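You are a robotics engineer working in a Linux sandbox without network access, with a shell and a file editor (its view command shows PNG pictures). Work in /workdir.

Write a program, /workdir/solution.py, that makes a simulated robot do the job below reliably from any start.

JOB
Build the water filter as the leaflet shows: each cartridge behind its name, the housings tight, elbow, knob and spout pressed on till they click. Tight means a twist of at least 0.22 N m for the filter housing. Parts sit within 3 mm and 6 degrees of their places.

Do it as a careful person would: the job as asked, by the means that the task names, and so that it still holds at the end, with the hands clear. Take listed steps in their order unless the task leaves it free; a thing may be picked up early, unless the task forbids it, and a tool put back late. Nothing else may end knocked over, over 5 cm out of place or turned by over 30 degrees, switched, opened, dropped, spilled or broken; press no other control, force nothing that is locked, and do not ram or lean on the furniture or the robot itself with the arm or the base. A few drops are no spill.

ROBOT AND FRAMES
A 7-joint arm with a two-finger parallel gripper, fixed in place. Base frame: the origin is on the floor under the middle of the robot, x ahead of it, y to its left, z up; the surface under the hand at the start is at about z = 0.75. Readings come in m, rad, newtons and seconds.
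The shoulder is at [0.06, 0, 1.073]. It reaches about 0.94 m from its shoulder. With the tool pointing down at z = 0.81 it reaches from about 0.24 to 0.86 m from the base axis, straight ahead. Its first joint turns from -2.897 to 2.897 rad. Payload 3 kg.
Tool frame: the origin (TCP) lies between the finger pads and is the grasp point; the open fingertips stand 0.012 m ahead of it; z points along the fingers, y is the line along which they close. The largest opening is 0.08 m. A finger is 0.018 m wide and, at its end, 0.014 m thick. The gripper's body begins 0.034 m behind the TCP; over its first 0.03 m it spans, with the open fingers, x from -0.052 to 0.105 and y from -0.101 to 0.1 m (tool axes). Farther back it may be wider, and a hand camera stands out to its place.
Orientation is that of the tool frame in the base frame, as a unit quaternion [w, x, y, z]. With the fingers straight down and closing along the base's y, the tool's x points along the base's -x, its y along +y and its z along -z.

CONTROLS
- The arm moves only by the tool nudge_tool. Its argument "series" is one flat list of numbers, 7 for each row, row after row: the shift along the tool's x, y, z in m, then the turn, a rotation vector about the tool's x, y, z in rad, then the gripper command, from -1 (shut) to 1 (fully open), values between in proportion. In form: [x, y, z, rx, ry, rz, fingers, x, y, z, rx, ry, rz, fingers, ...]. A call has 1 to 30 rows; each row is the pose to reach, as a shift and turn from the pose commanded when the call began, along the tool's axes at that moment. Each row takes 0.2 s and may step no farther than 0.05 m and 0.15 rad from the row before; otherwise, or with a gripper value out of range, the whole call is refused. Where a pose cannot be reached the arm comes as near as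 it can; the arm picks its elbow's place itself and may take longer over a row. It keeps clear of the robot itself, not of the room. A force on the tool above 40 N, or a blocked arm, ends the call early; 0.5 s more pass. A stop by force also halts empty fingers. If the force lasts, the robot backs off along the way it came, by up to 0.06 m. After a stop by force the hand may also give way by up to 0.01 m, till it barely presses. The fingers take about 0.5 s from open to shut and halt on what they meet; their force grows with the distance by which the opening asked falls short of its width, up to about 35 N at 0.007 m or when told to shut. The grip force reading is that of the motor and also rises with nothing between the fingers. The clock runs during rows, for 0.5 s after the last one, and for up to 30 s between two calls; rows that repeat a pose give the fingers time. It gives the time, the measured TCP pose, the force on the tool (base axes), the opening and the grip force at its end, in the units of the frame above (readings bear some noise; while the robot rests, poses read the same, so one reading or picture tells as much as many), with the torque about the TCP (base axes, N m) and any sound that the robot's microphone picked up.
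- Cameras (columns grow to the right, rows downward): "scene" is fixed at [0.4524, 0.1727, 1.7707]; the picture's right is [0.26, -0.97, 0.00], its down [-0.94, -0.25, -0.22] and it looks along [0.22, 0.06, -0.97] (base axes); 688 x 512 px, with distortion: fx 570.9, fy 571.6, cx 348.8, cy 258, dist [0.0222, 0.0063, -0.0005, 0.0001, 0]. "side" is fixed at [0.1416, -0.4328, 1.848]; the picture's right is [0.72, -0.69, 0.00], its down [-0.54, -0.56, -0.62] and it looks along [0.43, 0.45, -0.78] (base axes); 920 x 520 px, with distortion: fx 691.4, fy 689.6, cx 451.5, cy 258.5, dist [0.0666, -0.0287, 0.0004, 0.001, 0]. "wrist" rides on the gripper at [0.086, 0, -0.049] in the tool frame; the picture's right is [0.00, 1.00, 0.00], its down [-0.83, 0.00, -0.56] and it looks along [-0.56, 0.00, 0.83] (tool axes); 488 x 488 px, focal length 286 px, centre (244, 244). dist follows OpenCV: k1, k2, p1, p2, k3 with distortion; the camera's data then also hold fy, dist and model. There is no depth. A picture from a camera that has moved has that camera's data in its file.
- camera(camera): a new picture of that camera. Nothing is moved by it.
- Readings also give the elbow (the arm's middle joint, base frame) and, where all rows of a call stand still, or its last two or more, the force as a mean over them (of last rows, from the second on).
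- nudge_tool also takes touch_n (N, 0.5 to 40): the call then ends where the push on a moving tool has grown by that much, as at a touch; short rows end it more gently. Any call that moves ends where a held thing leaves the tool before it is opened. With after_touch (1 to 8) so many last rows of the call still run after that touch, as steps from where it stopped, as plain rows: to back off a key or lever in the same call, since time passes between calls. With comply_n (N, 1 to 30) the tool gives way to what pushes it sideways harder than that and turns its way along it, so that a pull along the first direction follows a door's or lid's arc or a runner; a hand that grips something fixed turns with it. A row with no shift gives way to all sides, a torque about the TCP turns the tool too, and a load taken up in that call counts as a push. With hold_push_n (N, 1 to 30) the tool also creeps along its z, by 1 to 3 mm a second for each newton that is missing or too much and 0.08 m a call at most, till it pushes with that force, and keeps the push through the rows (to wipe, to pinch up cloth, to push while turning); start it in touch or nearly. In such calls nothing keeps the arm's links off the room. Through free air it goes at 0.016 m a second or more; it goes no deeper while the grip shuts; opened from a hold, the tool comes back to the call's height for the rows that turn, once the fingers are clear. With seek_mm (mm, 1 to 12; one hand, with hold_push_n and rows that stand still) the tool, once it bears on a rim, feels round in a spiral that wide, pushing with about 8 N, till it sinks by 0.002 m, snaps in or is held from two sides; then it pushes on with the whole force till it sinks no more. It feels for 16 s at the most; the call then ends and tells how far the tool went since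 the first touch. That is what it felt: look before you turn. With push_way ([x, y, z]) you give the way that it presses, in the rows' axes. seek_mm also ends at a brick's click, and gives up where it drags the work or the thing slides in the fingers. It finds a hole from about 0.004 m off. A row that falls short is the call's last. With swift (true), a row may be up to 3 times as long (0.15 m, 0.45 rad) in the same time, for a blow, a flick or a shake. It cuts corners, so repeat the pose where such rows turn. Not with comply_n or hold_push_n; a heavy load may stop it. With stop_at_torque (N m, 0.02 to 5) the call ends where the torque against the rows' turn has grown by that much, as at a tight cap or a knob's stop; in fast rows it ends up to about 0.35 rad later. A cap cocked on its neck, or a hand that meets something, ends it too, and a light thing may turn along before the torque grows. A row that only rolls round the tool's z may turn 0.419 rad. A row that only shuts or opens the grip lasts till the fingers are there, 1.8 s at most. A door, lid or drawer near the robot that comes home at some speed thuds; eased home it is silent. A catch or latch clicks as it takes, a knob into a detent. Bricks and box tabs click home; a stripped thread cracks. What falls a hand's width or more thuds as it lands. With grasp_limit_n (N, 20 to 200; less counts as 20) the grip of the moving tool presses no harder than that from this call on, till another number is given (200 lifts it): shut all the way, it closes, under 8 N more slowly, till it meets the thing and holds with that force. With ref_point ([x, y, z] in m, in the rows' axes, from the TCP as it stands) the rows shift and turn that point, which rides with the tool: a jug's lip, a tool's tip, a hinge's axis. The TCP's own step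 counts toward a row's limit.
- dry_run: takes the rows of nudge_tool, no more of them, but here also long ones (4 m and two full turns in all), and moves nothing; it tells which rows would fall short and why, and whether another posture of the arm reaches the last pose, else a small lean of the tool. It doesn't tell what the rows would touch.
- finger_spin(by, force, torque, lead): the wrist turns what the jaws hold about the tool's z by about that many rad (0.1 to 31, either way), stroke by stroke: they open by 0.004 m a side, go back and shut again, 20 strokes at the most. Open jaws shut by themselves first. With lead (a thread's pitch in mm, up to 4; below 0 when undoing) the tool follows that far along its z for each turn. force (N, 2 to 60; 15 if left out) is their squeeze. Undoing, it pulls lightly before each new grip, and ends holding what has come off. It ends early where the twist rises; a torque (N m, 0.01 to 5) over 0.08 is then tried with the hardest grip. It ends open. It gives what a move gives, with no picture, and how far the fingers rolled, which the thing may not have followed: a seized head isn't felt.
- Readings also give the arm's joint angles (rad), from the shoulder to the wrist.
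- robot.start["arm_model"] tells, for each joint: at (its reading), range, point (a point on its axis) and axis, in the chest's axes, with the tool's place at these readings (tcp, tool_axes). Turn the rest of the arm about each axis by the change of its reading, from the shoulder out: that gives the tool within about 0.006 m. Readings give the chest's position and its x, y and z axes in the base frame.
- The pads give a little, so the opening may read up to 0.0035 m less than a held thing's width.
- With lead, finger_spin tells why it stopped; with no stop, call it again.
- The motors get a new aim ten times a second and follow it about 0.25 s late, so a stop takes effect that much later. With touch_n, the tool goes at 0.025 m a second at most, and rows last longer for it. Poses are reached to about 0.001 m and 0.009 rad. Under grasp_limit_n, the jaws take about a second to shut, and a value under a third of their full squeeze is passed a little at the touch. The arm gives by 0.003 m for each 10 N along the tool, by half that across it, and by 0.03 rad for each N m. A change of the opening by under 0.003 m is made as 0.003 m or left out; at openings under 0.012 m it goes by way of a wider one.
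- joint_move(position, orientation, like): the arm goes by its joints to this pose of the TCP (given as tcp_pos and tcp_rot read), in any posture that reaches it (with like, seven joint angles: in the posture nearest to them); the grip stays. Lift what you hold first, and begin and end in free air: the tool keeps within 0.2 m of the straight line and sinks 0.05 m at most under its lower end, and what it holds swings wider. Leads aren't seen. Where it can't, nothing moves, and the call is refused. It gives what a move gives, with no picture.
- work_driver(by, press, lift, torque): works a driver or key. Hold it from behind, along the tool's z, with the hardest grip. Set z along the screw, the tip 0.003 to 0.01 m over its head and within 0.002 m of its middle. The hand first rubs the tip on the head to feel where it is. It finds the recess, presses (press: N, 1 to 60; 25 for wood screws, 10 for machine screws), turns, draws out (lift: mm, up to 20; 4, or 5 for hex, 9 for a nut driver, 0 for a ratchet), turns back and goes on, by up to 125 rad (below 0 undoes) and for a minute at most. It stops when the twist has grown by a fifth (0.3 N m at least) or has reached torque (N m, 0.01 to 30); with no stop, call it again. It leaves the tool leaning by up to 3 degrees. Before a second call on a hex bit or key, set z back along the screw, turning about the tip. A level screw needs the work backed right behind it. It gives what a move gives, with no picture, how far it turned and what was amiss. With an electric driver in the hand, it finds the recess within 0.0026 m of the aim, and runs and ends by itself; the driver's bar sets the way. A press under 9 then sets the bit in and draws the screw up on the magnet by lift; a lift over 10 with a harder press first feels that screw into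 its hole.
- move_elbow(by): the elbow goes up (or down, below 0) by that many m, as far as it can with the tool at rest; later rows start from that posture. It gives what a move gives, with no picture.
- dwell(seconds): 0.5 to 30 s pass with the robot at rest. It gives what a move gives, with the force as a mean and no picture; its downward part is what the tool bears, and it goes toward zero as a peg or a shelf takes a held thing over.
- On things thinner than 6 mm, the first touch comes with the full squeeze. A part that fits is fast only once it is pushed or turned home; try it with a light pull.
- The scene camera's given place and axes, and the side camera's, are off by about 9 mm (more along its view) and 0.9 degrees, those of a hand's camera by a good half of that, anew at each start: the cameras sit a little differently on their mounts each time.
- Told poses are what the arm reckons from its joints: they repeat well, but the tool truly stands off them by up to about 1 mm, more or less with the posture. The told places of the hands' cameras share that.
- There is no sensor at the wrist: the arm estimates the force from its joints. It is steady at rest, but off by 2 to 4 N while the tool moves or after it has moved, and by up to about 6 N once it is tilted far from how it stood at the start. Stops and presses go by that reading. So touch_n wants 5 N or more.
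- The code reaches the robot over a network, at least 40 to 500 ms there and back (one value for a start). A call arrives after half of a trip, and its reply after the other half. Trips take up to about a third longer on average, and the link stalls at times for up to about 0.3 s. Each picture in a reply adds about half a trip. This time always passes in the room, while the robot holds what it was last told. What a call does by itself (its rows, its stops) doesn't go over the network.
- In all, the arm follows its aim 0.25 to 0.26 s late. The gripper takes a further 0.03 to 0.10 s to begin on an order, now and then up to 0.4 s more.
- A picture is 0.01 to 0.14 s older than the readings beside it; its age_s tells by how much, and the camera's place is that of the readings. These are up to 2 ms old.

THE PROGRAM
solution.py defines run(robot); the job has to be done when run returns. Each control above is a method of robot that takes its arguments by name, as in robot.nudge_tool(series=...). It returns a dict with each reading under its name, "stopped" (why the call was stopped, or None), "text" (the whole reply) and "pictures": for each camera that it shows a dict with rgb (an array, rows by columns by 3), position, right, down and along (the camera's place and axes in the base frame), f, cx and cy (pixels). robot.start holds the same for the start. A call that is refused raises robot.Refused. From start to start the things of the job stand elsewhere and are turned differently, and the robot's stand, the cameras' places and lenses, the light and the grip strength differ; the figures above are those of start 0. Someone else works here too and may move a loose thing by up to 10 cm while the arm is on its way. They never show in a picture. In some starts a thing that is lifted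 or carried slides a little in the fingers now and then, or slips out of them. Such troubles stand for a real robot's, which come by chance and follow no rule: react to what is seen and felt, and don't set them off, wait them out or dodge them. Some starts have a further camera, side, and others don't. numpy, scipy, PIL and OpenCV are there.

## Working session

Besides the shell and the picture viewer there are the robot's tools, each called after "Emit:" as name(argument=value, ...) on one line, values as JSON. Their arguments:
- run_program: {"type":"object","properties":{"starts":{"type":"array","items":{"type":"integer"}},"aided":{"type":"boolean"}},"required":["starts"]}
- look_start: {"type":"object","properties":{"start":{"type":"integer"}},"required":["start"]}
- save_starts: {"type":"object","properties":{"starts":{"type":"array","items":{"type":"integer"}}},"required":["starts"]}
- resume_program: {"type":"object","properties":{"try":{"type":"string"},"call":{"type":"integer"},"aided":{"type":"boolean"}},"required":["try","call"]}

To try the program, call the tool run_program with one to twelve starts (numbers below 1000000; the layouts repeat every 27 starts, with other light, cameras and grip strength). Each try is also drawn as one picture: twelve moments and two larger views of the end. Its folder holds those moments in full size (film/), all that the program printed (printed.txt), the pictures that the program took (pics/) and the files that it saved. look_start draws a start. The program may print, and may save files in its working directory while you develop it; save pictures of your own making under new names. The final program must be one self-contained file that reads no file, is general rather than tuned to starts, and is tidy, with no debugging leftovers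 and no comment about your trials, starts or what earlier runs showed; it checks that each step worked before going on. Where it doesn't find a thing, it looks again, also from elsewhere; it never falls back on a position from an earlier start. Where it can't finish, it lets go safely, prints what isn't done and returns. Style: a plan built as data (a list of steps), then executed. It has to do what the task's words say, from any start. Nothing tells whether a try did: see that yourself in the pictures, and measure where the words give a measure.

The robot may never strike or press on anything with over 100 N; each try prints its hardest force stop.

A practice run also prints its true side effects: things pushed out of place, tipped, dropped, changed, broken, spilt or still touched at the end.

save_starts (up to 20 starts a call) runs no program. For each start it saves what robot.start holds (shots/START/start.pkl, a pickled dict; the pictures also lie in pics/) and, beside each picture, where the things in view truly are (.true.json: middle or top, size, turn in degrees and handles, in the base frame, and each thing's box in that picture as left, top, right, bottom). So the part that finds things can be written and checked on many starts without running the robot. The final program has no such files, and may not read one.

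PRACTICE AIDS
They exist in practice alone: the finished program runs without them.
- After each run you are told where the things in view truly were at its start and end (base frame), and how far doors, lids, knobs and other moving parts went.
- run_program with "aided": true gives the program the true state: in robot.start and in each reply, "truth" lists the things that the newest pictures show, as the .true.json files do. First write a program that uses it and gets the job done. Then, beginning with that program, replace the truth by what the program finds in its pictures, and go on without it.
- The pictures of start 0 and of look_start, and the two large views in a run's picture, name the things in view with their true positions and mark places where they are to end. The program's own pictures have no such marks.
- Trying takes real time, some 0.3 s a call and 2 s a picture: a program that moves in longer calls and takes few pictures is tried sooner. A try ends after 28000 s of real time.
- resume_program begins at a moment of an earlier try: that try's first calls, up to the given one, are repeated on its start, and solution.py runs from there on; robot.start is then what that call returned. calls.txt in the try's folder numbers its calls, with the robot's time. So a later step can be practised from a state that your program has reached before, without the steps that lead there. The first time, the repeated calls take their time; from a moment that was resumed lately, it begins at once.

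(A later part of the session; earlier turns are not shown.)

```bash
cd /workdir && ls && wc -l src/*.py && cat src/a_frames.py src/b_parts.py
```

```text
cal.pkl
cam.py
col.pkl
dev.py
dv.py
exp.py
g7.pkl
geo.py
lib0.py
meas2.py
meas3.py
montage.py
mp.py
o1.txt
o2.txt
pics
pr.py
runs
shots
solution.py
src
start0
t1.py
t2.py
t3.py
t4.py
t5.py
t6.py
t7.py
t8.py
t9.py
tr.py
viz
  105 src/a_frames.py
  247 src/b_parts.py
  267 src/c_arm.py
  286 src/d_view.py
  135 src/e_search.py
  365 src/f_bench.py
  150 src/g_route.py
 1555 total
"""Builds the water filter: rings, cartridges, housings, elbow, knob and spout.

Things are found by fitting their shapes to pictures of the wrist camera. Every grip, view and
path is chosen against a height map of what was seen. PLAN, at the end, lists the steps.
"""
import copy
from dataclasses import dataclass, replace
from functools import cached_property
from typing import Callable, NamedTuple

import cv2
import numpy as np
from scipy import ndimage
from scipy.spatial import ConvexHull, KDTree
from scipy.spatial.transform import Rotation

MM = 0.001
DEG = np.pi / 180
TABLE = 0.75
X, Y, Z = np.eye(3)


class Mishap(Exception):
    """Something did not go as planned; the step is tried again from a fresh look."""


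# ---------------------------------------------------------------------------------------------
# Poses (4 x 4 matrices)
# ---------------------------------------------------------------------------------------------

def pose_of(at=(0, 0, 0), turn=(0, 0, 0)):
    """A pose from a place and a rotation vector."""
    pose = np.eye(4)
    pose[:3, :3] = Rotation.from_rotvec(turn).as_matrix()
    pose[:3, 3] = at
    return pose


def turned(axis, angle):
    return pose_of(turn=np.multiply(axis, angle))


def shifted(pose, by):
    return pose_of(at=by) @ pose


def placed(pose, points):
    """Points taken through a pose, or through each of a stack of poses."""
    return np.asarray(points) @ np.swapaxes(pose[..., :3, :3], -1, -2) + pose[..., None, :3, 3]


def turn_of(pose):
    return Rotation.from_matrix(pose[..., :3, :3]).as_rotvec()


def between(first, second):
    """The second pose as seen from the first."""
    return np.linalg.inv(first) @ second


def unit(vectors):
    return vectors / (np.linalg.norm(vectors, axis=-1, keepdims=True) + 1e-12)


def length(vectors):
    return np.linalg.norm(vectors, axis=-1)


def wrapped(angle):
    return (angle + np.pi) % (2 * np.pi) - np.pi


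def heading(angle):
    return np.array([np.cos(angle), np.sin(angle), 0.0])


def spread(low, high, spacing):
    """Evenly spaced values that include both ends."""
    return np.linspace(low, high, int(np.ceil(abs(high - low) / spacing - 1e-9)) + 1)


def some(points, most):
    return points[np.linspace(0, len(points) - 1, min(most, len(points))).astype(int)]


def lattice(*axes):
    return np.stack(np.meshgrid(*axes, indexing="ij"), -1).reshape(-1, len(axes))


def box_points(x, y, z, spacing):
    """Points on the faces of a box whose sides are given as ranges in mm."""
    points = lattice(*(spread(*side, spacing) for side in (x, y, z)))
    on_face = (points == points.min(0)).any(1) | (points == points.max(0)).any(1)
    return points[on_face] * MM


def circle(axis, count):
    """Unit vectors all round an axis."""
    first = unit(np.cross(axis, X if abs(axis[0]) < 0.9 else Y))
    angles = (np.arange(count)[:, None] + 0.5) * 2 * np.pi / count
    return np.cos(angles) * first + np.sin(angles) * np.cross(axis, first)


SPINS = np.array([turned(Z, angle) for angle in np.arange(0, 360, 15) * DEG])
DOWNWARD = turned(Y, np.pi)


# ---------------------------------------------------------------------------------------------
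# The parts: shapes (given in mm), ways to rest and ways to be gripped
# ---------------------------------------------------------------------------------------------

class Cone(NamedTuple):
    """A cylinder or cone. `edges` names what shows: rims a and b, and the sides s."""
    a: tuple
    b: tuple
    radius_a: float
    radius_b: float
    colour: str = ""
    edges: str = "abs"
    opaque: bool = True
    bulky: bool = True


class Grip(NamedTuple):
    tool: np.ndarray
    width: float
    opening: float
    cost: float


def upright(bottom, top, radius, colour="", edges="abs", at=(0, 0), top_radius=None, **flags):
    return Cone((*at, bottom), (*at, top), radius, top_radius or radius, colour, edges, **flags)


def mark(height, radius, at=(0, 0)):
    """The rim of a hole."""
    return upright(height - 0.1, height, radius, edges="b", at=at, opaque=False, bulky=False)


def pipe(points, radius, colour, edges="s", **flags):
    return [Cone(a, b, radius, radius, colour, edges, **flags) for a, b in zip(points, points[1:])]


def rounded_edge(half_x, half_y, height, radius):
    x, y, z = half_x - radius, half_y - radius, height - radius
    return pipe([(-x, -y, z), (x, -y, z), (x, y, z), (-x, y, z), (-x, -y, z)], radius, "")


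class Shape:
    """Cones, perhaps on a slab (half length, half width, height, colour), sampled in metres."""

    def __init__(self, cones, slab=None):
        self.slab = None if slab is None else np.array(slab[:3]) * MM
        rims, sides, coats, skin, solids = [], [], [], [], []
        for cone in cones:
            a, b = np.array(cone.a) * MM, np.array(cone.b) * MM
            radii = np.array([cone.radius_a, cone.radius_b]) * MM
            axis, span = unit(b - a), length(b - a)
            for name, centre, radius in zip("ab", (a, b), radii):
                if name in cone.edges:
                    out = circle(axis, int(14 + radius / (1.2 * MM)))
                    rims.append(np.c_[centre + radius * out, np.cross(axis, out)])
            if "s" in cone.edges:
                count = int(np.clip(span / (3 * MM), 1, 10 + span / (16 * MM)))
                sides += [np.r_[a + share * (b - a), axis, np.interp(share, (0, 1), radii)]
                          for share in (np.arange(count) + 0.5) / count]
            if cone.colour:
                coats += [(cone.colour, point) for point in self.surface(a, b, radii, 6 * MM, 0.7)]
            if cone.bulky:
                skin.append(self.surface(a, b, radii, 1.3 * MM, 0.0))
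            if cone.opaque:
                solids.append(np.r_[a, axis, span, radii.min()])
        if slab is not None:
            x, y, z = self.slab
            faces = box_points((-slab[0], slab[0]), (-slab[1], slab[1]), (0, slab[2]), 1.5)
            skin.append(faces[faces[:, 2] > 0])
            across = np.linspace(-0.93, 0.93, 9)
            coats += [(slab[3], point) for point in lattice(across * x, across * y, [z])]
        self.rims, self.sides = np.vstack(rims or [np.empty((0, 6))]), np.reshape(sides, (-1, 7))
        self.solids = np.reshape(solids, (-1, 8))
        self.skin = np.vstack(skin)
        self.coat = np.array([point for _, point in coats])
        self.coat_colour = np.array([colour for colour, _ in coats])
        self.ground = "wood" if slab is not None and slab[3] == "green" else "ground"
        self.middle = (self.skin.min(0) + self.skin.max(0)) / 2
        self.size = length(self.skin - self.middle).max()

    @property
    def outline(self):
        return some(self.skin, 300)

    def joined(self, other, pose):
        """This shape with another one fixed to it."""
        whole = copy.copy(self)
        for name in ("rims", "sides", "solids", "skin", "coat"):
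            rows = getattr(other, name).copy()
            rows[:, :3] = placed(pose, rows[:, :3])
            if rows.shape[1] > 3:
                rows[:, 3:6] = rows[:, 3:6] @ pose[:3, :3].T
            setattr(whole, name, np.vstack([getattr(self, name), rows]))
        whole.coat_colour = np.concatenate([self.coat_colour, other.coat_colour])
        whole.size = length(whole.skin - whole.middle).max()
        return whole

    @staticmethod
    def surface(a, b, radii, spacing, lid_from):
        """Points on a cone's wall and on its lids."""
        axis = unit(b - a)
        count = max(1, int(np.ceil(length(b - a) / spacing)))
        hoops = [(a + share * (b - a), np.interp(share, (0, 1), radii))
                 for share in ((np.arange(count) + 0.5) / count if lid_from else
                               np.linspace(0, 1, count + 1))]
        for centre, radius in zip((a, b), radii):
            hoops += [(centre, r) for r in ([lid_from * radius] if lid_from else
                                            np.arange(0, radius, spacing))]
        return np.vstack([centre + radius * circle(axis, int(3 + 2 * np.pi * radius / spacing))
                          for centre, radius in hoops])


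def grips_at(point, closing, width, leans, cost=0.0, clearance=10, backs=(0,)):
    """Grips on a point (mm) with the fingers closing along an axis and leaning about it."""
    facing = turned(Z, np.arctan2(-closing[0], closing[1]))
    return [Grip(pose_of(np.array(point) * MM) @ facing @ turned(Y, lean * DEG) @ DOWNWARD
                 @ pose_of(-back * MM * Z), width * MM, min(width + 2 * clearance, 80) * MM,
                 cost + 0.12 * back)
            for lean in leans for back in backs]


def both_ways(point, closing, *args, **options):
    """The same grips with the camera on either side."""
    return grips_at(point, closing, *args, **options) + grips_at(point, -closing, *args, **options)


@dataclass(eq=False)
class Kind:
    """A kind of thing.

    likely: the likeness from which it counts as seen; rests: its poses on level ground at height
    zero, upright first; spacing: the step of a search for it; play: how far its height and tilt
    stray from a rest; stemmed: it stands upright only in a holder; squat: it can be let go tilted.
    """
    shape: Shape
    likely: float
    rests: tuple = (np.eye(4),)
    grips: tuple = ()
    round: bool = False
    spacing: float = 3.5 * MM
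    play: tuple = (1 * MM, 0.4 * DEG)
    stemmed: bool = False
    squat: bool = False

    def spins_freely(self, pose):
        """Whether turning it about the vertical changes nothing."""
        return self.round and abs(pose[2, 2]) > 0.9


def lying(radius):
    return pose_of(radius * MM * Z, 90 * DEG * Y)


BOSSES = [(-88, 28), (0, 28), (88, 28)]
INLET, VALVE, OUTLET = (-108, -46), (0, -46), (108, -46)
PLATE_TOP, BOSS_TOP, SOCKET_TOP = 28, 42, 44
LEANS = range(-60, 61, 10)
STEEP_LEANS = [*range(-65, -24, 5), *range(25, 66, 5)]

BASE = Kind(
    Shape(rounded_edge(135, 70, PLATE_TOP, 3)
          + [cone for at in BOSSES for cone in (
              upright(PLATE_TOP, 39.7, 23.8, "grey", at=at),
              upright(39.7, BOSS_TOP, 23.8, "", "b", at, 21.9),
              upright(BOSS_TOP, 55, 6, "", "s", at, bulky=False),
              upright(55, 58, 6, "", "b", at, 3, bulky=False))]
          + [cone for at in (INLET, OUTLET) for cone in (
              upright(PLATE_TOP, SOCKET_TOP, 11.7, "grey", at=at), mark(SOCKET_TOP, 8.2, at))]
          + [upright(PLATE_TOP, 33.3, 12, "grey", at=VALVE),
             upright(33.3, 45, 4, "", "s", VALVE)],
          slab=(135, 70, PLATE_TOP, "grey")),
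    likely=0.45, spacing=8 * MM,
    grips=[grip for point, width, cost in (((0, 28, 42.5), 47.6, 0), ((*VALVE, 47.5), 8, 6),
                                           ((*OUTLET, 45), 23.4, 9))
           for closing in (X, Y) for grip in both_ways(point, closing, width, (-20, 0, 20), cost, 7,
                                                       backs=(0, 3))])

BOARD = Kind(Shape(rounded_edge(160, 105, 8, 1), slab=(160, 105, 8, "green")), likely=0.3,
             spacing=12 * MM)
HOLDER = Shape([upright(0, 16, 14.4, "green"), mark(16, 6.5)])
HOLDERS = [(-100, 58, 8), (115, 58, 8)]

RING = Kind(
    Shape([upright(0.4, 3.6, radius, edges="ab", opaque=False, bulky=False) for radius in (29, 24.8)]
          + pipe([(*26.9 * heading(angle)[:2], 2) for angle in spread(0, 2 * np.pi, 0.4)],
                 2.05, "red", "")),
    grips=[Grip(pose_of((0, 27 * MM, tips * MM)) @ turned(X, -roll * DEG) @ turned(Z, side)
                @ DOWNWARD @ pose_of(-12 * MM * Z), 4.4 * MM, 16 * MM, cost + 0.1 * roll)
           for tips, cost in ((-0.3, 0.0), (0.8, 1.0)) for roll in (0, 4, 8, 12)
           for side in (0, np.pi)],
    likely=0.36, rests=(np.eye(4), pose_of(8 * MM * Z)), round=True, spacing=2 * MM,
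    play=(3 * MM, 3 * DEG))


def cartridge(colour, body_colour, likely):
    return Kind(
        Shape([upright(0, 5, 20.8, colour), upright(5, 85, 19.8, body_colour, "s"),
               upright(85, 90, 20.8, colour), mark(90, 8.5), mark(0, 8.5)]),
        likely, rests=(np.eye(4), lying(20.8)), round=True,
        grips=grips_at((0, 0, 72), Y, 40, LEANS, clearance=12, backs=(0, 4)))


SEDIMENT = cartridge("white", "white", 0.47)
CARBON = cartridge("black", "black", 0.35)
MINERAL = cartridge("orange", "grit", 0.55)

HOUSING = Kind(
    Shape([upright(0, 14.5, 29.2, "blue"), upright(14.5, 104, 28, "", "s"),
           upright(104, 110, 28.4, "blue"), upright(110, 126, 20, "blue", "as"),
           upright(126, 128, 20, "blue", "b", top_radius=18)]),
    likely=0.42, rests=(np.eye(4), lying(29)), round=True,
    grips=grips_at((0, 0, 125.5), Y, 40, range(-20, 21, 10), backs=(0, 2.5))
    + grips_at((0, 0, 105), Y, 57, LEANS, cost=2.5))

KNOB = Kind(
    Shape([upright(0, 18, 14.8, "blue"), upright(18, 20, 14.8, "blue", "b", top_radius=12.8)]),
    likely=0.45, rests=(np.eye(4), lying(14.6), pose_of(20 * MM * Z, np.pi * Y)),
    round=True, squat=True, spacing=3 * MM,
    grips=grips_at((0, 0, 10), Y, 29.3, range(-150, 151, 10), clearance=8, backs=(4.5, 7, 9)))

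ELBOW = Kind(
    Shape([upright(0, 1.8, 4.3, "", "a", top_radius=6), upright(1.8, 14, 6, "white", "s"),
           upright(14, 40, 9.5, "white"), Cone((0, -6, 32), (0, -26, 32), 8, 8, "white", "bs"),
           Cone((0, -26, 32), (0, -30, 32), 7, 7, "blue", "bs")]),
    rests=(np.eye(4), lying(9.5), pose_of(9.5 * MM * Z, -90 * DEG * Y),
           pose_of(40 * MM * Z, np.pi * Y)),
    grips=both_ways((0, 0, 30), X, 19, LEANS, clearance=8, backs=(0, 3))
    + both_ways((0, -10.2, 32), Y, 39.5, STEEP_LEANS + [-150, -135, -120, 120, 135, 150],
                cost=1.0, clearance=7, backs=(5, 7, 9)),
    likely=0.38, spacing=3 * MM, play=(2 * MM, 4 * DEG), stemmed=True, squat=True)

SPOUT_BEND = ([(0, -30 + 30 * np.cos(a), 135 + 30 * np.sin(a)) for a in spread(0, np.pi / 2, 0.3)]
              + [(0, -42 - 19 * np.sin(a), 146 + 19 * np.cos(a)) for a in spread(0, np.pi / 2, 0.4)])
SPOUT = Kind(
    Shape([upright(0, 1.8, 4.3, "", "a", top_radius=6), upright(1.8, 14, 6, "chrome", "s"),
           upright(14, 40, 13, "grey"), upright(40, 135, 5, "chrome", "s"),
           *pipe(SPOUT_BEND[:6], 5, "chrome"), *pipe(SPOUT_BEND[5:9], 5, "grey"), *pipe(SPOUT_BEND[8:], 5, "chrome"),
           Cone(SPOUT_BEND[-1], (0, -61, 127), 5, 5, "chrome", "bs")]),
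    rests=(pose_of(2 * MM * Z, 2.8 * DEG * X),
           *(pose_of(height * MM * Z, side * slope * DEG * Y)
             for height, slope in ((15.4, 93.6), (13, 90)) for side in (1, -1))),
    grips=both_ways((0, -2, 144), X, 10, range(-40, 41, 10), clearance=9)
    + both_ways((0, 0, 27), Y, 26, STEEP_LEANS, cost=1.0, clearance=8, backs=(3, 6))
    + both_ways((0, 0, 118), Y, 10, STEEP_LEANS, cost=2.0, clearance=7, backs=(9, 11, 13, 15)),
    likely=0.33, play=(3 * MM, 3 * DEG), stemmed=True)
```

```bash
cd /workdir && cat src/c_arm.py src/d_view.py
```

```text
# ---------------------------------------------------------------------------------------------
# Room to move: the hand's outline and a height map of the table
# ---------------------------------------------------------------------------------------------

FINGER = np.vstack([box_points((-9, 9), (0, 14), (0, 12), 4),
                    box_points((-9, 9), (0, 18), (-12, 0), 6),
                    box_points((-10, 10), (0, 27), (-34, -16), 7)])
FINGERS = np.vstack([FINGER, FINGER * [1, -1, 1]])
FINGER_SIDE = np.repeat([1.0, -1.0], len(FINGER))
HAND = np.vstack([box_points((-21, 21), (-102, 102), (-44, -34), 10),
                  box_points((-32, 32), (-104, 104), (-100, -50), 11),
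                  box_points((-52, -25), (-18, 18), (-90, -39), 9),
                  box_points((72, 105), (-20, 20), (-85, -39), 9),
                  box_points((32, 72), (-14, 14), (-100, -60), 14),
                  box_points((-45, 45), (-85, 45), (-165, -100), 18)])
LINK_BALL = 0.056 * np.vstack([[-Z], circle(Z, 12), unit(circle(Z, 10) - 0.8 * Z)])


def finger_points(tools, openings):
    """The fingers' outline for a stack of tool poses, each with its own opening."""
    apart = np.reshape(openings, (-1, 1, 1)) / 2 * FINGER_SIDE[:, None]
    return placed(tools, FINGERS) + apart * tools[:, None, :3, 1]


class Relief:
    """The highest point of things over each cell of the table, widened by several margins."""

    CELL = 2 * MM
    MARGINS = np.array([2, 4, 8, 14, 22]) * MM

    def __init__(self, points, floor=TABLE):
        self.floor, self.corner = floor, points[:, :2].min(0) - 0.03
        size = ((points[:, :2].max(0) + 0.03 - self.corner) / self.CELL).astype(int) + 1
        self.height = np.full(size, floor, np.float32)
        np.maximum.at(self.height, self.cells(points), points[:, 2])
        widths = 2 * np.round(self.MARGINS / self.CELL).astype(int) + 1
        self.widened = np.stack([
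            cv2.dilate(self.height, cv2.getStructuringElement(cv2.MORPH_ELLIPSE, (width, width)))
            for width in widths])

    def cells(self, points):
        index = ((points[..., :2] - self.corner) / self.CELL).astype(np.int32)
        return tuple(np.clip(index[..., k], 0, self.height.shape[k] - 1) for k in (0, 1))

    def gap(self, points):
        """The least distance from each set of points to the relief; below zero if inside it."""
        cells, heights = self.cells(points), points[..., 2].astype(np.float32)
        above = np.stack([(heights - layer[cells]).min(-1) for layer in self.widened], -1)
        gap = np.hypot(np.r_[0, self.MARGINS[:-1]], np.maximum(above, 0)).min(-1)
        return np.where(above[..., 0] < 0, above[..., 0], np.minimum(gap, self.MARGINS[-1]))

    def fringe(self, layer):
        """Points just outside the things, at their height."""
        cells = np.argwhere((self.widened[layer] > self.floor) & (self.widened[layer - 1] == self.floor))
        return np.c_[self.corner + (cells + 0.5) * self.CELL, self.widened[layer][tuple(cells.T)]]

    def lift_to_clear(self, points):
        """How far the points have to rise to pass over everything with the widest margin."""
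        return float((self.widened[-1][self.cells(points)] - points[..., 2]).max()
                     + self.MARGINS[-1])


# ---------------------------------------------------------------------------------------------
# The arm
# ---------------------------------------------------------------------------------------------

class Linkage:
    """The arm's kinematics, with the third joint kept straight."""

    REACH = 0.712
    EASY_REACH = 0.67

    def __init__(self, start):
        model = start["arm_model"]
        chest, tool = np.eye(4), np.eye(4)
        chest[:3] = np.c_[np.transpose(start["chest axes"]), start["chest position"]]
        tool[:3] = np.c_[np.transpose(model["tool_axes"]), model["tcp"]]
        self.tool = chest @ tool
        self.rest, self.limits = np.array(model["at"]), np.array(model["range"])
        self.points = placed(chest, model["point"])
        self.axes = unit(np.array(model["axis"]) @ chest[:3, :3].T)
        self.shoulder = self.points[1]
        wrist = placed(np.linalg.inv(self.tool), self.points[5:6])[0]
        self.wrist_back, self.wrist_aside = -wrist[2], length(wrist[:2])

    def azimuth(self, places):
        return np.arctan2(places[..., 1] - self.shoulder[1], places[..., 0] - self.shoulder[0])

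    def radius(self, places):
        return length((places - self.shoulder)[..., :2])

    def stretch(self, tools):
        """About how far the wrist is from the shoulder at these tool poses."""
        along = tools[..., :3, 2]
        home = self.shoulder - tools[..., :3, 3] + self.wrist_back * along
        aside = unit(home - (home * along).sum(-1, keepdims=True) * along)
        return length(home - self.wrist_aside * aside)

    def forward(self, joints):
        """Tool poses, and each joint's point and axis, for a stack of joint angles."""
        frame = np.tile(np.eye(4), (len(joints), 1, 1))
        link = frame.copy()
        points, axes = [], []
        for point, axis, angle in zip(self.points, self.axes, (joints - self.rest).T):
            points.append(frame[:, :3, :3] @ point + frame[:, :3, 3])
            axes.append(frame[:, :3, :3] @ axis)
            link[:, :3, :3] = Rotation.from_rotvec(angle[:, None] * axis).as_matrix()
            link[:, :3, 3] = point - link[:, :3, :3] @ point
            frame = frame @ link
        return frame @ self.tool, np.stack(points, 1), np.stack(axes, 1)

    def solve(self, tools):
        """Joint angles for tool poses, their least margin to a limit, and the forearm's outline."""
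        joints = np.tile([0, 0.5, 0, 1.6, 0, 1.0, 0], (len(tools), 1))
        joints[:, 0] = self.azimuth(tools[:, :3, 3])
        joints[:, 6] = joints[:, 0] - lean_and_spin(tools)[1]
        for _ in range(20):
            now, points, axes = self.forward(joints)
            error = np.c_[4 * (tools - now)[:, :3, 3], turn_of(tools @ np.linalg.inv(now))]
            slopes = np.concatenate([4 * np.cross(axes, now[:, None, :3, 3] - points), axes], 2)
            slopes[:, 2] = 0
            normal = slopes @ np.swapaxes(slopes, 1, 2) + 0.003 * np.eye(7)
            joints += np.clip(np.linalg.solve(normal, slopes @ error[..., None])[..., 0], -0.4, 0.4)
            joints[:, 3] = np.maximum(joints[:, 3], 0.55)
        middle = self.limits[6].mean()
        joints[:, 6] = middle + wrapped(joints[:, 6] - middle)
        margin = np.minimum(joints - self.limits[:, 0], self.limits[:, 1] - joints).min(1)
        margin[length(error) > 0.01] = -1
        elbow, wrist, across = points[:, 3], points[:, 5], axes[:, 5]
        behind = tools[:, :3, 3] - self.wrist_back * tools[:, :3, 2]
        balls = [behind, (behind + wrist) / 2, wrist - 0.025 * across, wrist + 0.075 * across]
        balls += [wrist + share * (elbow - wrist) + aside * across
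                  for share, aside in ((0.15, 0.06), (0.3, 0.04), (0.5, 0.0))]
        outline = np.stack(balls, 1)[:, :, None] + LINK_BALL
        return joints, margin, outline.reshape(len(tools), -1, 3)


def lean_and_spin(tools):
    """Splits tool poses into a lean (a level rotation vector) and a spin about the vertical."""
    x, y, z, w = Rotation.from_matrix((tools @ DOWNWARD)[..., :3, :3]).as_quat().T
    spin = 2 * np.arctan2(z, w)
    lean = Rotation.from_quat(np.transpose([x, y, z, w])) * Rotation.from_rotvec(
        -np.multiply.outer(spin, Z))
    return lean.as_rotvec(), spin


class Arm:
    """Moves the tool, and keeps the newest readings."""

    def __init__(self, robot):
        self.robot = robot
        self.linkage = Linkage(robot.start)
        self.opening = robot.start["gripper_width"]
        self.note(robot.start)

    def note(self, reading):
        self.reading = reading
        self.pose = pose_of(reading["tcp_pos"],
                            Rotation.from_quat(np.roll(reading["tcp_rot"], -1)).as_rotvec())
        self.width = reading["gripper_width"]
        self.force = np.array(reading.get("mean force", reading["wrist_force"]))
        return reading["stopped"]

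    def follow(self, poses, **options):
        """Runs through the poses, one row each. Returns why it was stopped, if it was."""
        grip = float(np.clip(self.opening / 0.04 - 1, -1, 1))
        origin, poses = self.pose, list(poses)
        while poses:
            rows, last = [], origin
            while poses and len(rows) < 30 and (not rows or length(rows[-1][3:6]) < 2.2):
                last = poses.pop(0)
                step = between(origin, last)
                rows.append(np.r_[step[:3, 3], turn_of(step), grip])
            series = np.concatenate(rows).tolist()
            stopped = self.note(self.robot.nudge_tool(series=series, **options))
            if stopped and "left the tool" in stopped:
                raise Mishap("the part slipped from the fingers")
            if stopped:
                return stopped
            origin = last
        return None

    @staticmethod
    def line(first, last, stride):
        """Rows from one pose straight to another."""
        way, turn = (last - first)[:3, 3], turn_of(between(first, last))
        count = max(1, int(np.ceil(max(length(way) / stride, length(turn) / 0.1))))
        return [shifted(first, share * way) @ pose_of(turn=share * turn)
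                for share in np.arange(1, count + 1) / count]

    def move(self, goal, stride=0.015, **options):
        return self.follow(self.line(self.pose, goal, stride), **options)

    def move_freely(self, goal, stride=0.015):
        """A straight move through free air that ends right at the goal."""
        self.expect_free(self.move(goal, stride))
        self.settle(goal)

    def feel(self, goal, force=8.0):
        """Moves gently toward the goal until something is met. Returns how much way is left."""
        left = np.inf
        for _ in range(3):
            stopped = self.move(goal, 0.005, touch_n=force)
            before, left = left, length((goal - self.pose)[:3, 3])
            if not stopped or before - left < 1 * MM:
                break
        return left

    def settle(self, goal):
        if length((goal - self.pose)[:3, 3]) > 0.6 * MM:
            self.expect_free(self.move(goal))

    @staticmethod
    def expect_free(stopped):
        if stopped:
            raise Mishap(f"a move was cut short ({stopped})")

    def set_fingers(self, opening):
        """Opens or shuts the fingers and waits for them; 0 shuts with full force."""
        self.opening = opening
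        self.follow([self.pose] * 3)

    def within_reach(self, tool):
        """The pose, drawn toward the shoulder as far as the arm's length demands."""
        while self.linkage.stretch(tool) > Linkage.REACH:
            tool = shifted(tool, -2 * MM * heading(self.linkage.azimuth(tool[:3, 3])))
        return tool

    def travel(self, goal, relief, load=np.empty((0, 3))):
        """Goes up, across and down to the goal, with a load (tool frame) clear of the relief."""
        linkage, ends = self.linkage, np.array([self.pose, goal])
        leans, spins = lean_and_spin(ends)
        azimuths, radii = linkage.azimuth(ends[:, :3, 3]), linkage.radius(ends[:, :3, 3])
        roll = linkage.solve(ends[1:])[0][0, 6] - self.reading["joint angles"][6]
        expected = azimuths[1] - azimuths[0] - roll
        spins[1] = spins[0] + expected + wrapped(spins[1] - spins[0] - expected)
        first, last = np.c_[azimuths, radii, leans, spins]
        change = last - first
        count = max(np.hypot(change[0] * radii.max(), change[1]) / 0.04,
                    (length(change[2:5]) + abs(change[5])) / 0.1)
        level = ends[:, 2, 3].max()
        across = np.array([
            pose_of(np.r_[linkage.shoulder[:2], level] + way[1] * heading(way[0]), way[2:5])
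            @ turned(Z, way[5]) @ DOWNWARD
            for way in np.linspace(first, last, int(count) + 2)])
        for _ in range(2):
            across = np.array([self.within_reach(tool) for tool in across])
            outline = np.concatenate([placed(across, np.vstack([HAND, load])),
                                      finger_points(across, max(self.width, self.opening)),
                                      linkage.solve(across)[2]], 1)
            across[:, 2, 3] += max(relief.lift_to_clear(outline), 0)
        across = [self.within_reach(tool) for tool in across]
        rows = self.upright_line(self.pose, across[0]) + across[:1]
        for before, after in zip(across, across[1:]):
            rows += self.line(before, after, 0.045)
        rows += across[-1:] * 2 + self.upright_line(goal, across[-1])[-2::-1] + [goal] * 2
        self.expect_free(self.follow(rows))
        self.settle(goal)

    def upright_line(self, low, high):
        """Rows from a low pose to one above it, which stay plumb as long as the reach allows."""
        rows = [low]
        for rise in spread(0, high[2, 3] - low[2, 3], 0.025)[1:]:
            rows += self.line(rows[-1], self.within_reach(shifted(low, rise * Z)), 0.03)
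        return rows[1:] + self.line(rows[-1], high, 0.03)


# ---------------------------------------------------------------------------------------------
# Pictures, and what a shape should look like in them
# ---------------------------------------------------------------------------------------------

class Body(NamedTuple):
    """A shape at a pose."""
    shape: Shape
    pose: np.ndarray


def skins(bodies):
    return np.vstack([np.empty((0, 3))] + [placed(pose, shape.skin) for shape, pose in bodies])


class Mount:
    """What is known of a camera's errors: its offset from the told pose, and the room's light."""

    def __init__(self):
        self.offset = np.eye(4)
        self.cast = np.zeros(2)

    def balance(self, views):
        """Takes the colour cast from the green boards."""
        hues = np.vstack([view.hues[view.colours["green"] > 0.5] for view in views])
        if len(hues) > 500:
            self.cast = np.median(hues, 0) - [0, 0.19]
        for view in views:
            del view.colours


def soft(value, threshold, width):
    return 0.5 + 0.5 * np.tanh((value - threshold) / width)


class View:
    """One picture with its camera, its colours and its edges."""

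    def __init__(self, picture, mount, fingers=()):
        self.mount = mount
        self.told = pose_of(picture["position"], Rotation.from_matrix(
            np.c_[picture["right"], picture["down"], picture["along"]]).as_rotvec())
        self.focal = picture["f"]
        self.centre = np.array([picture["cx"], picture["cy"]]) - 0.5
        self.rgb = np.asarray(picture["rgb"], np.float32)
        level = np.log(cv2.GaussianBlur(self.rgb, (0, 0), 0.7) + 20)
        grey = level.mean(2, keepdims=True)
        self.tone = grey + 2 * (level - grey)
        self.fingers = fingers
        self.masked_for, self.mask = None, None

    @property
    def open(self):
        """The part of the picture that the fingers and the border leave free."""
        if self.masked_for is not self.mount.offset:
            self.masked_for, self.mask = self.mount.offset, np.zeros(self.rgb.shape[:2], np.uint8)
            self.mask[3:-3, 3:-3] = 1
            for finger in self.fingers:
                outline = cv2.convexHull(self.project(finger).astype(np.int32))
                cv2.fillConvexPoly(self.mask, outline, 0)
                cv2.polylines(self.mask, [outline], True, 0, 7)
        return self.mask

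    @cached_property
    def hues(self):
        """Red over blue, and green over both, as logarithms."""
        red, green, blue = cv2.split(np.log(cv2.GaussianBlur(self.rgb, (0, 0), 1.0) + 5))
        return np.dstack([red - blue, green - (red + blue) / 2])

    def nearby(self, values, weights, reach):
        """The weighted mean of values about each pixel."""
        weights = np.float32(weights * self.open + 1e-4)
        sums = cv2.resize(np.dstack([values * weights, weights]), None, fx=0.125, fy=0.125,
                          interpolation=cv2.INTER_AREA)
        sums = cv2.GaussianBlur(sums, (0, 0), reach / 8) + 0.02 * cv2.GaussianBlur(sums, (0, 0), reach / 2)
        return cv2.resize(sums[..., 0] / sums[..., 1], self.open.shape[::-1])

    @cached_property
    def colours(self):
        """For each named colour, how well each pixel agrees with it."""
        warmth, greenness = cv2.split(self.hues - np.float32(self.mount.cast))
        smooth = cv2.GaussianBlur(self.rgb, (0, 0), 1.0)
        glare = soft(smooth[..., 0], 243, 4)
        blue = soft(-warmth, 0.28, 0.12)
        green = soft(greenness, 0.12, 0.04) * (1 - blue) * (1 - soft(warmth, 0.3, 0.1)) * (1 - glare)
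        wood = soft(warmth, 0.32, 0.03) * soft(-warmth, -0.6, 0.05) * soft(greenness, 0.02, 0.02)
        shade = np.maximum(self.nearby(warmth - 0.41 * wood / (wood + green + 1e-6), wood + green, 24), -0.04)
        warm = np.maximum(soft(warmth - shade, 0.21, 0.06), glare * soft(self.hues[..., 0], 0.06, 0.03))
        red = soft(warmth, 0.19, 0.06) * soft(-greenness, 0.08, 0.05)
        orange = soft(warmth, 0.7, 0.2) * (1 - red) * soft(-greenness, -0.22, 0.05)
        grit = warm * (1 - red) * (1 - green)
        wood = grit * (1 - soft(warmth - shade, 0.66, 0.1))
        grey = (1 - blue) * (1 - warm) * (1 - green) * (1 - red)
        brightness = np.log(smooth.mean(2) + 5)
        pale = soft(brightness - self.nearby(brightness, green + wood, 16), 0.27, 0.15)
        backdrop = np.log(cv2.medianBlur(np.uint8(smooth), 41) + np.float32(5))
        striking = soft(abs(np.log(smooth + 5) - backdrop).max(2), 0.2, 0.08) * (1 - blue) * (1 - red)
        return {"blue": blue, "green": green, "red": red, "orange": orange, "grit": grit,
                "wood": wood, "grey": grey, "white": grey * (0.4 + 0.6 * pale),
                "black": grey * (1 - 0.9 * pale), "chrome": np.maximum(0.7 * grey, striking)}

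    @cached_property
    def grain(self):
        """The edges as complex numbers: their strength, and twice their direction."""
        rise = cv2.Sobel(self.tone, -1, 1, 0) / 8 + 1j * cv2.Sobel(self.tone, -1, 0, 1) / 8
        grain = -(rise ** 2).sum(2) / ((abs(rise) ** 2).sum(2) + 0.06 ** 2)
        return ndimage.gaussian_filter(grain, 0.7).astype(np.complex64)

    @property
    def camera(self):
        return self.told @ self.mount.offset

    @property
    def eye(self):
        return self.camera[:3, 3]

    def project(self, points):
        camera = self.camera
        local = (points - camera[:3, 3]) @ camera[:3, :3]
        return self.centre + self.focal * local[..., :2] / np.maximum(local[..., 2:], 1e-3)

    def onto_level(self, pixels, height):
        rays = np.c_[(pixels - self.centre) / self.focal, np.ones(len(pixels))]
        rays = rays @ self.camera[:3, :3].T
        return self.eye + rays * (height - self.eye[2]) / np.minimum(rays[:, 2:], -1e-3)

    def index(self, pixels):
        """Where pixels lie in a flattened picture; those outside it go to its closed border."""
        rows, columns = self.rgb.shape[:2]
        return (np.clip(pixels[..., 1] + 0.5, 0, rows - 1).astype(np.int32) * columns
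                + np.clip(pixels[..., 0] + 0.5, 0, columns - 1).astype(np.int32))

    def cover(self, points):
        """Which pixels are taken up by surfaces, given as dense points."""
        covered = np.zeros(self.rgb.shape[:2], np.uint8)
        covered.ravel()[self.index(self.project(points))] = 1
        return cv2.morphologyEx(covered, cv2.MORPH_CLOSE, np.ones((5, 5), np.uint8))

    def shows(self, points):
        return self.open.ravel()[self.index(self.project(points))] > 0

    def takes_in(self, body):
        """Whether some of the body shows from near enough to be of use."""
        points = placed(body.pose, some(body.shape.skin, 30))
        return (self.shows(points) & (length(points - self.eye) < 0.56)).any()

    def directions(self, points, tangents):
        """Pixels of points, and the picture's unit vectors along their tangents."""
        pixels = self.project(points)
        return pixels, unit(self.project(points + 1e-4 * tangents) - pixels)


def contour(body, eye):
    """Points and tangents of a body's rims and of its sides as seen from the eye."""
    shape = body.shape
    centres, axes, radii = shape.sides[:, :3], shape.sides[:, 3:6], shape.sides[:, 6:]
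    toward = placed(np.linalg.inv(body.pose), eye[None]) - centres
    toward -= (toward * axes).sum(1, keepdims=True) * axes
    near = np.minimum(radii / (length(toward)[:, None] + 1e-9), 1)
    toward = unit(toward)
    aside = np.cross(axes, toward) * np.sqrt(1 - near ** 2)
    points = np.vstack([shape.rims[:, :3], centres + radii * (near * toward + aside),
                        centres + radii * (near * toward - aside)])
    return placed(body.pose, points), np.vstack([shape.rims[:, 3:], axes, axes]) @ body.pose[:3, :3].T


def hidden(points, eye, bodies):
    """Which points lie behind or inside the bodies."""
    covered = np.zeros(len(points), bool)
    sight = eye - points
    for shape, pose in bodies:
        middle = placed(pose, shape.middle[None])
        near = length(np.cross(middle - points, unit(sight))) < shape.size
        near &= ~covered
        if not near.any():
            continue
        start, way = (points[near] - pose[:3, 3]) @ pose[:3, :3], sight[near] @ pose[:3, :3] + 1e-9
        ends, axes, spans, radii = (shape.solids[:, :3], shape.solids[:, 3:6],
                                    shape.solids[:, 6], shape.solids[:, 7] - 0.3 * MM)
        along, climb = start @ axes.T - (ends * axes).sum(1), way @ axes.T + 1e-12
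        a = (way ** 2).sum(1)[:, None] - climb ** 2 + 1e-12
        b = (start * way).sum(1)[:, None] - way @ ends.T - along * climb
        c = ((start[:, None] - ends) ** 2).sum(2) - along ** 2 - radii ** 2
        root = np.sqrt(np.maximum(b * b - a * c, 0))
        low, high = (0.1 * MM - along) / climb, (spans - 0.1 * MM - along) / climb
        enter = np.maximum((-b - root) / a, np.minimum(low, high))
        leave = np.minimum((-b + root) / a, np.maximum(low, high))
        hit = (np.minimum(leave, 1) > np.maximum(enter, 0)).any(1)
        if shape.slab is not None:
            corner = shape.slab - 0.035 * shape.slab[2]
            low, high = (corner * [-1, -1, 0] - start) / way, (corner - start) / way
            hit |= np.maximum(low, high).min(1) > np.maximum(np.minimum(low, high).max(1), 0)
        covered[near] = hit
    return covered


# ---------------------------------------------------------------------------------------------
# Fitting shapes to edges
# ---------------------------------------------------------------------------------------------

class Guess:
    """A body, and how far it may shift and turn along a pivot's axes."""

    def __init__(self, body, pivot, doubt):
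        self.start, self.pivot, self.doubt = body, pivot, np.array(doubt, float)
        self.change = np.zeros(6)
        self.support = 0.0
        self.seen = 0.0

    @property
    def pose(self):
        change = pose_of(self.change[:3], self.change[3:])
        return self.pivot @ change @ between(self.pivot, self.start.pose)

    @property
    def body(self):
        return Body(self.start.shape, self.pose)


def edges_across(view, pixels, along, steps):
    """How surely there is an edge at each step across each contour point."""
    across = along[:, ::-1] * [-1, 1]
    line = pixels[:, None] + steps[:, None] * across[:, None]
    rise = sum(side * cv2.remap(view.tone, np.float32(line + (side * 0.6 * across + k * along)[:, None]),
                                None, cv2.INTER_LINEAR, borderMode=cv2.BORDER_REPLICATE)
               for side in (-1, 1) for k in (-1.2, 0, 1.2))
    strength = length(rise) / 3
    peak = np.zeros_like(strength)
    peak[:, 1:-1] = (strength[:, 1:-1] >= strength[:, :-2]) & (strength[:, 1:-1] > strength[:, 2:])
    return peak * strength ** 2 / (strength ** 2 + 0.08 ** 2)


def fit(views, guesses, others=(), blur=4.0, mount=None):
    """Moves the guesses, and the camera's mount if given, until their contours lie on edges."""
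    doubts = [guess.doubt for guess in guesses] + [[6 * MM] * 3 + [0.7 * DEG] * 3] * bool(mount)
    stiffness = np.concatenate(doubts) ** -2.0
    for blur in [b for b in (8, 6, 4, 3, 2, 1.5, 1, 0.8, 0.8) if b <= blur]:
        steps = np.arange(-3 * blur - 1, 3 * blur + 1.01, 0.25)
        moving = [guess.body for guess in guesses]
        slopes, edges, owners, possible = [], [], [], np.ones(len(guesses))
        for view in views:
            for number, (guess, body) in enumerate(zip(guesses, moving)):
                if not view.takes_in(body):
                    continue
                points, tangents = contour(body, view.eye)
                possible[number] += len(points)
                keep = view.shows(points)
                keep[keep] = ~hidden(points[keep], view.eye, [*others, *moving])
                if not keep.any():
                    continue
                points, camera = points[keep], view.camera
                pixels, along = view.directions(points, tangents[keep])
                local, across = (points - view.eye) @ camera[:3, :3], along[:, ::-1] * [-1, 1]
                pull = np.c_[across, -(across * local[:, :2]).sum(1) / local[:, 2]]
                pull *= view.focal / local[:, 2:]
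                own = pull @ camera[:3, :3].T @ guess.pivot[:3, :3]
                lever = (points - guess.pivot[:3, 3]) @ guess.pivot[:3, :3] - guess.change[:3]
                slope = np.zeros((len(points), len(stiffness)))
                slope[:, 6 * number:6 * number + 6] = np.c_[own, np.cross(lever, own)]
                if mount:
                    slope[:, -6:] = -np.c_[pull, np.cross(local, pull)]
                slopes.append(slope)
                edges.append(edges_across(view, pixels, along, steps))
                owners.append(np.full(len(points), number))
        if not slopes:
            return
        slopes, edges, owners = map(np.concatenate, (slopes, edges, owners))
        state = np.concatenate([guess.change for guess in guesses] + (
            [mount.offset[:3, 3], turn_of(mount.offset)] if mount else []))
        step = np.zeros(len(state))
        for _ in range(10):
            weights = edges * np.exp(-0.5 * ((steps - (slopes @ step)[:, None]) / blur) ** 2)
            total = weights.sum(1)
            trust = total / (total + 0.15)
            weighted = slopes.T * trust / (2 * blur ** 2)
            certainty = weighted @ slopes + np.diag(stiffness)
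            step = np.linalg.solve(certainty, weighted @ (weights @ steps / (total + 1e-9))
                                   - stiffness * state)
        state += step
        for number, guess in enumerate(guesses):
            guess.change, mine = state[6 * number:6 * number + 6], owners == number
            guess.support = float(np.minimum(total[mine], 1).mean()) if mine.any() else 0.0
            guess.seen = mine.sum() / possible[number]
        if mount:
            mount.offset = pose_of(state[-6:-3], state[-3:])
```

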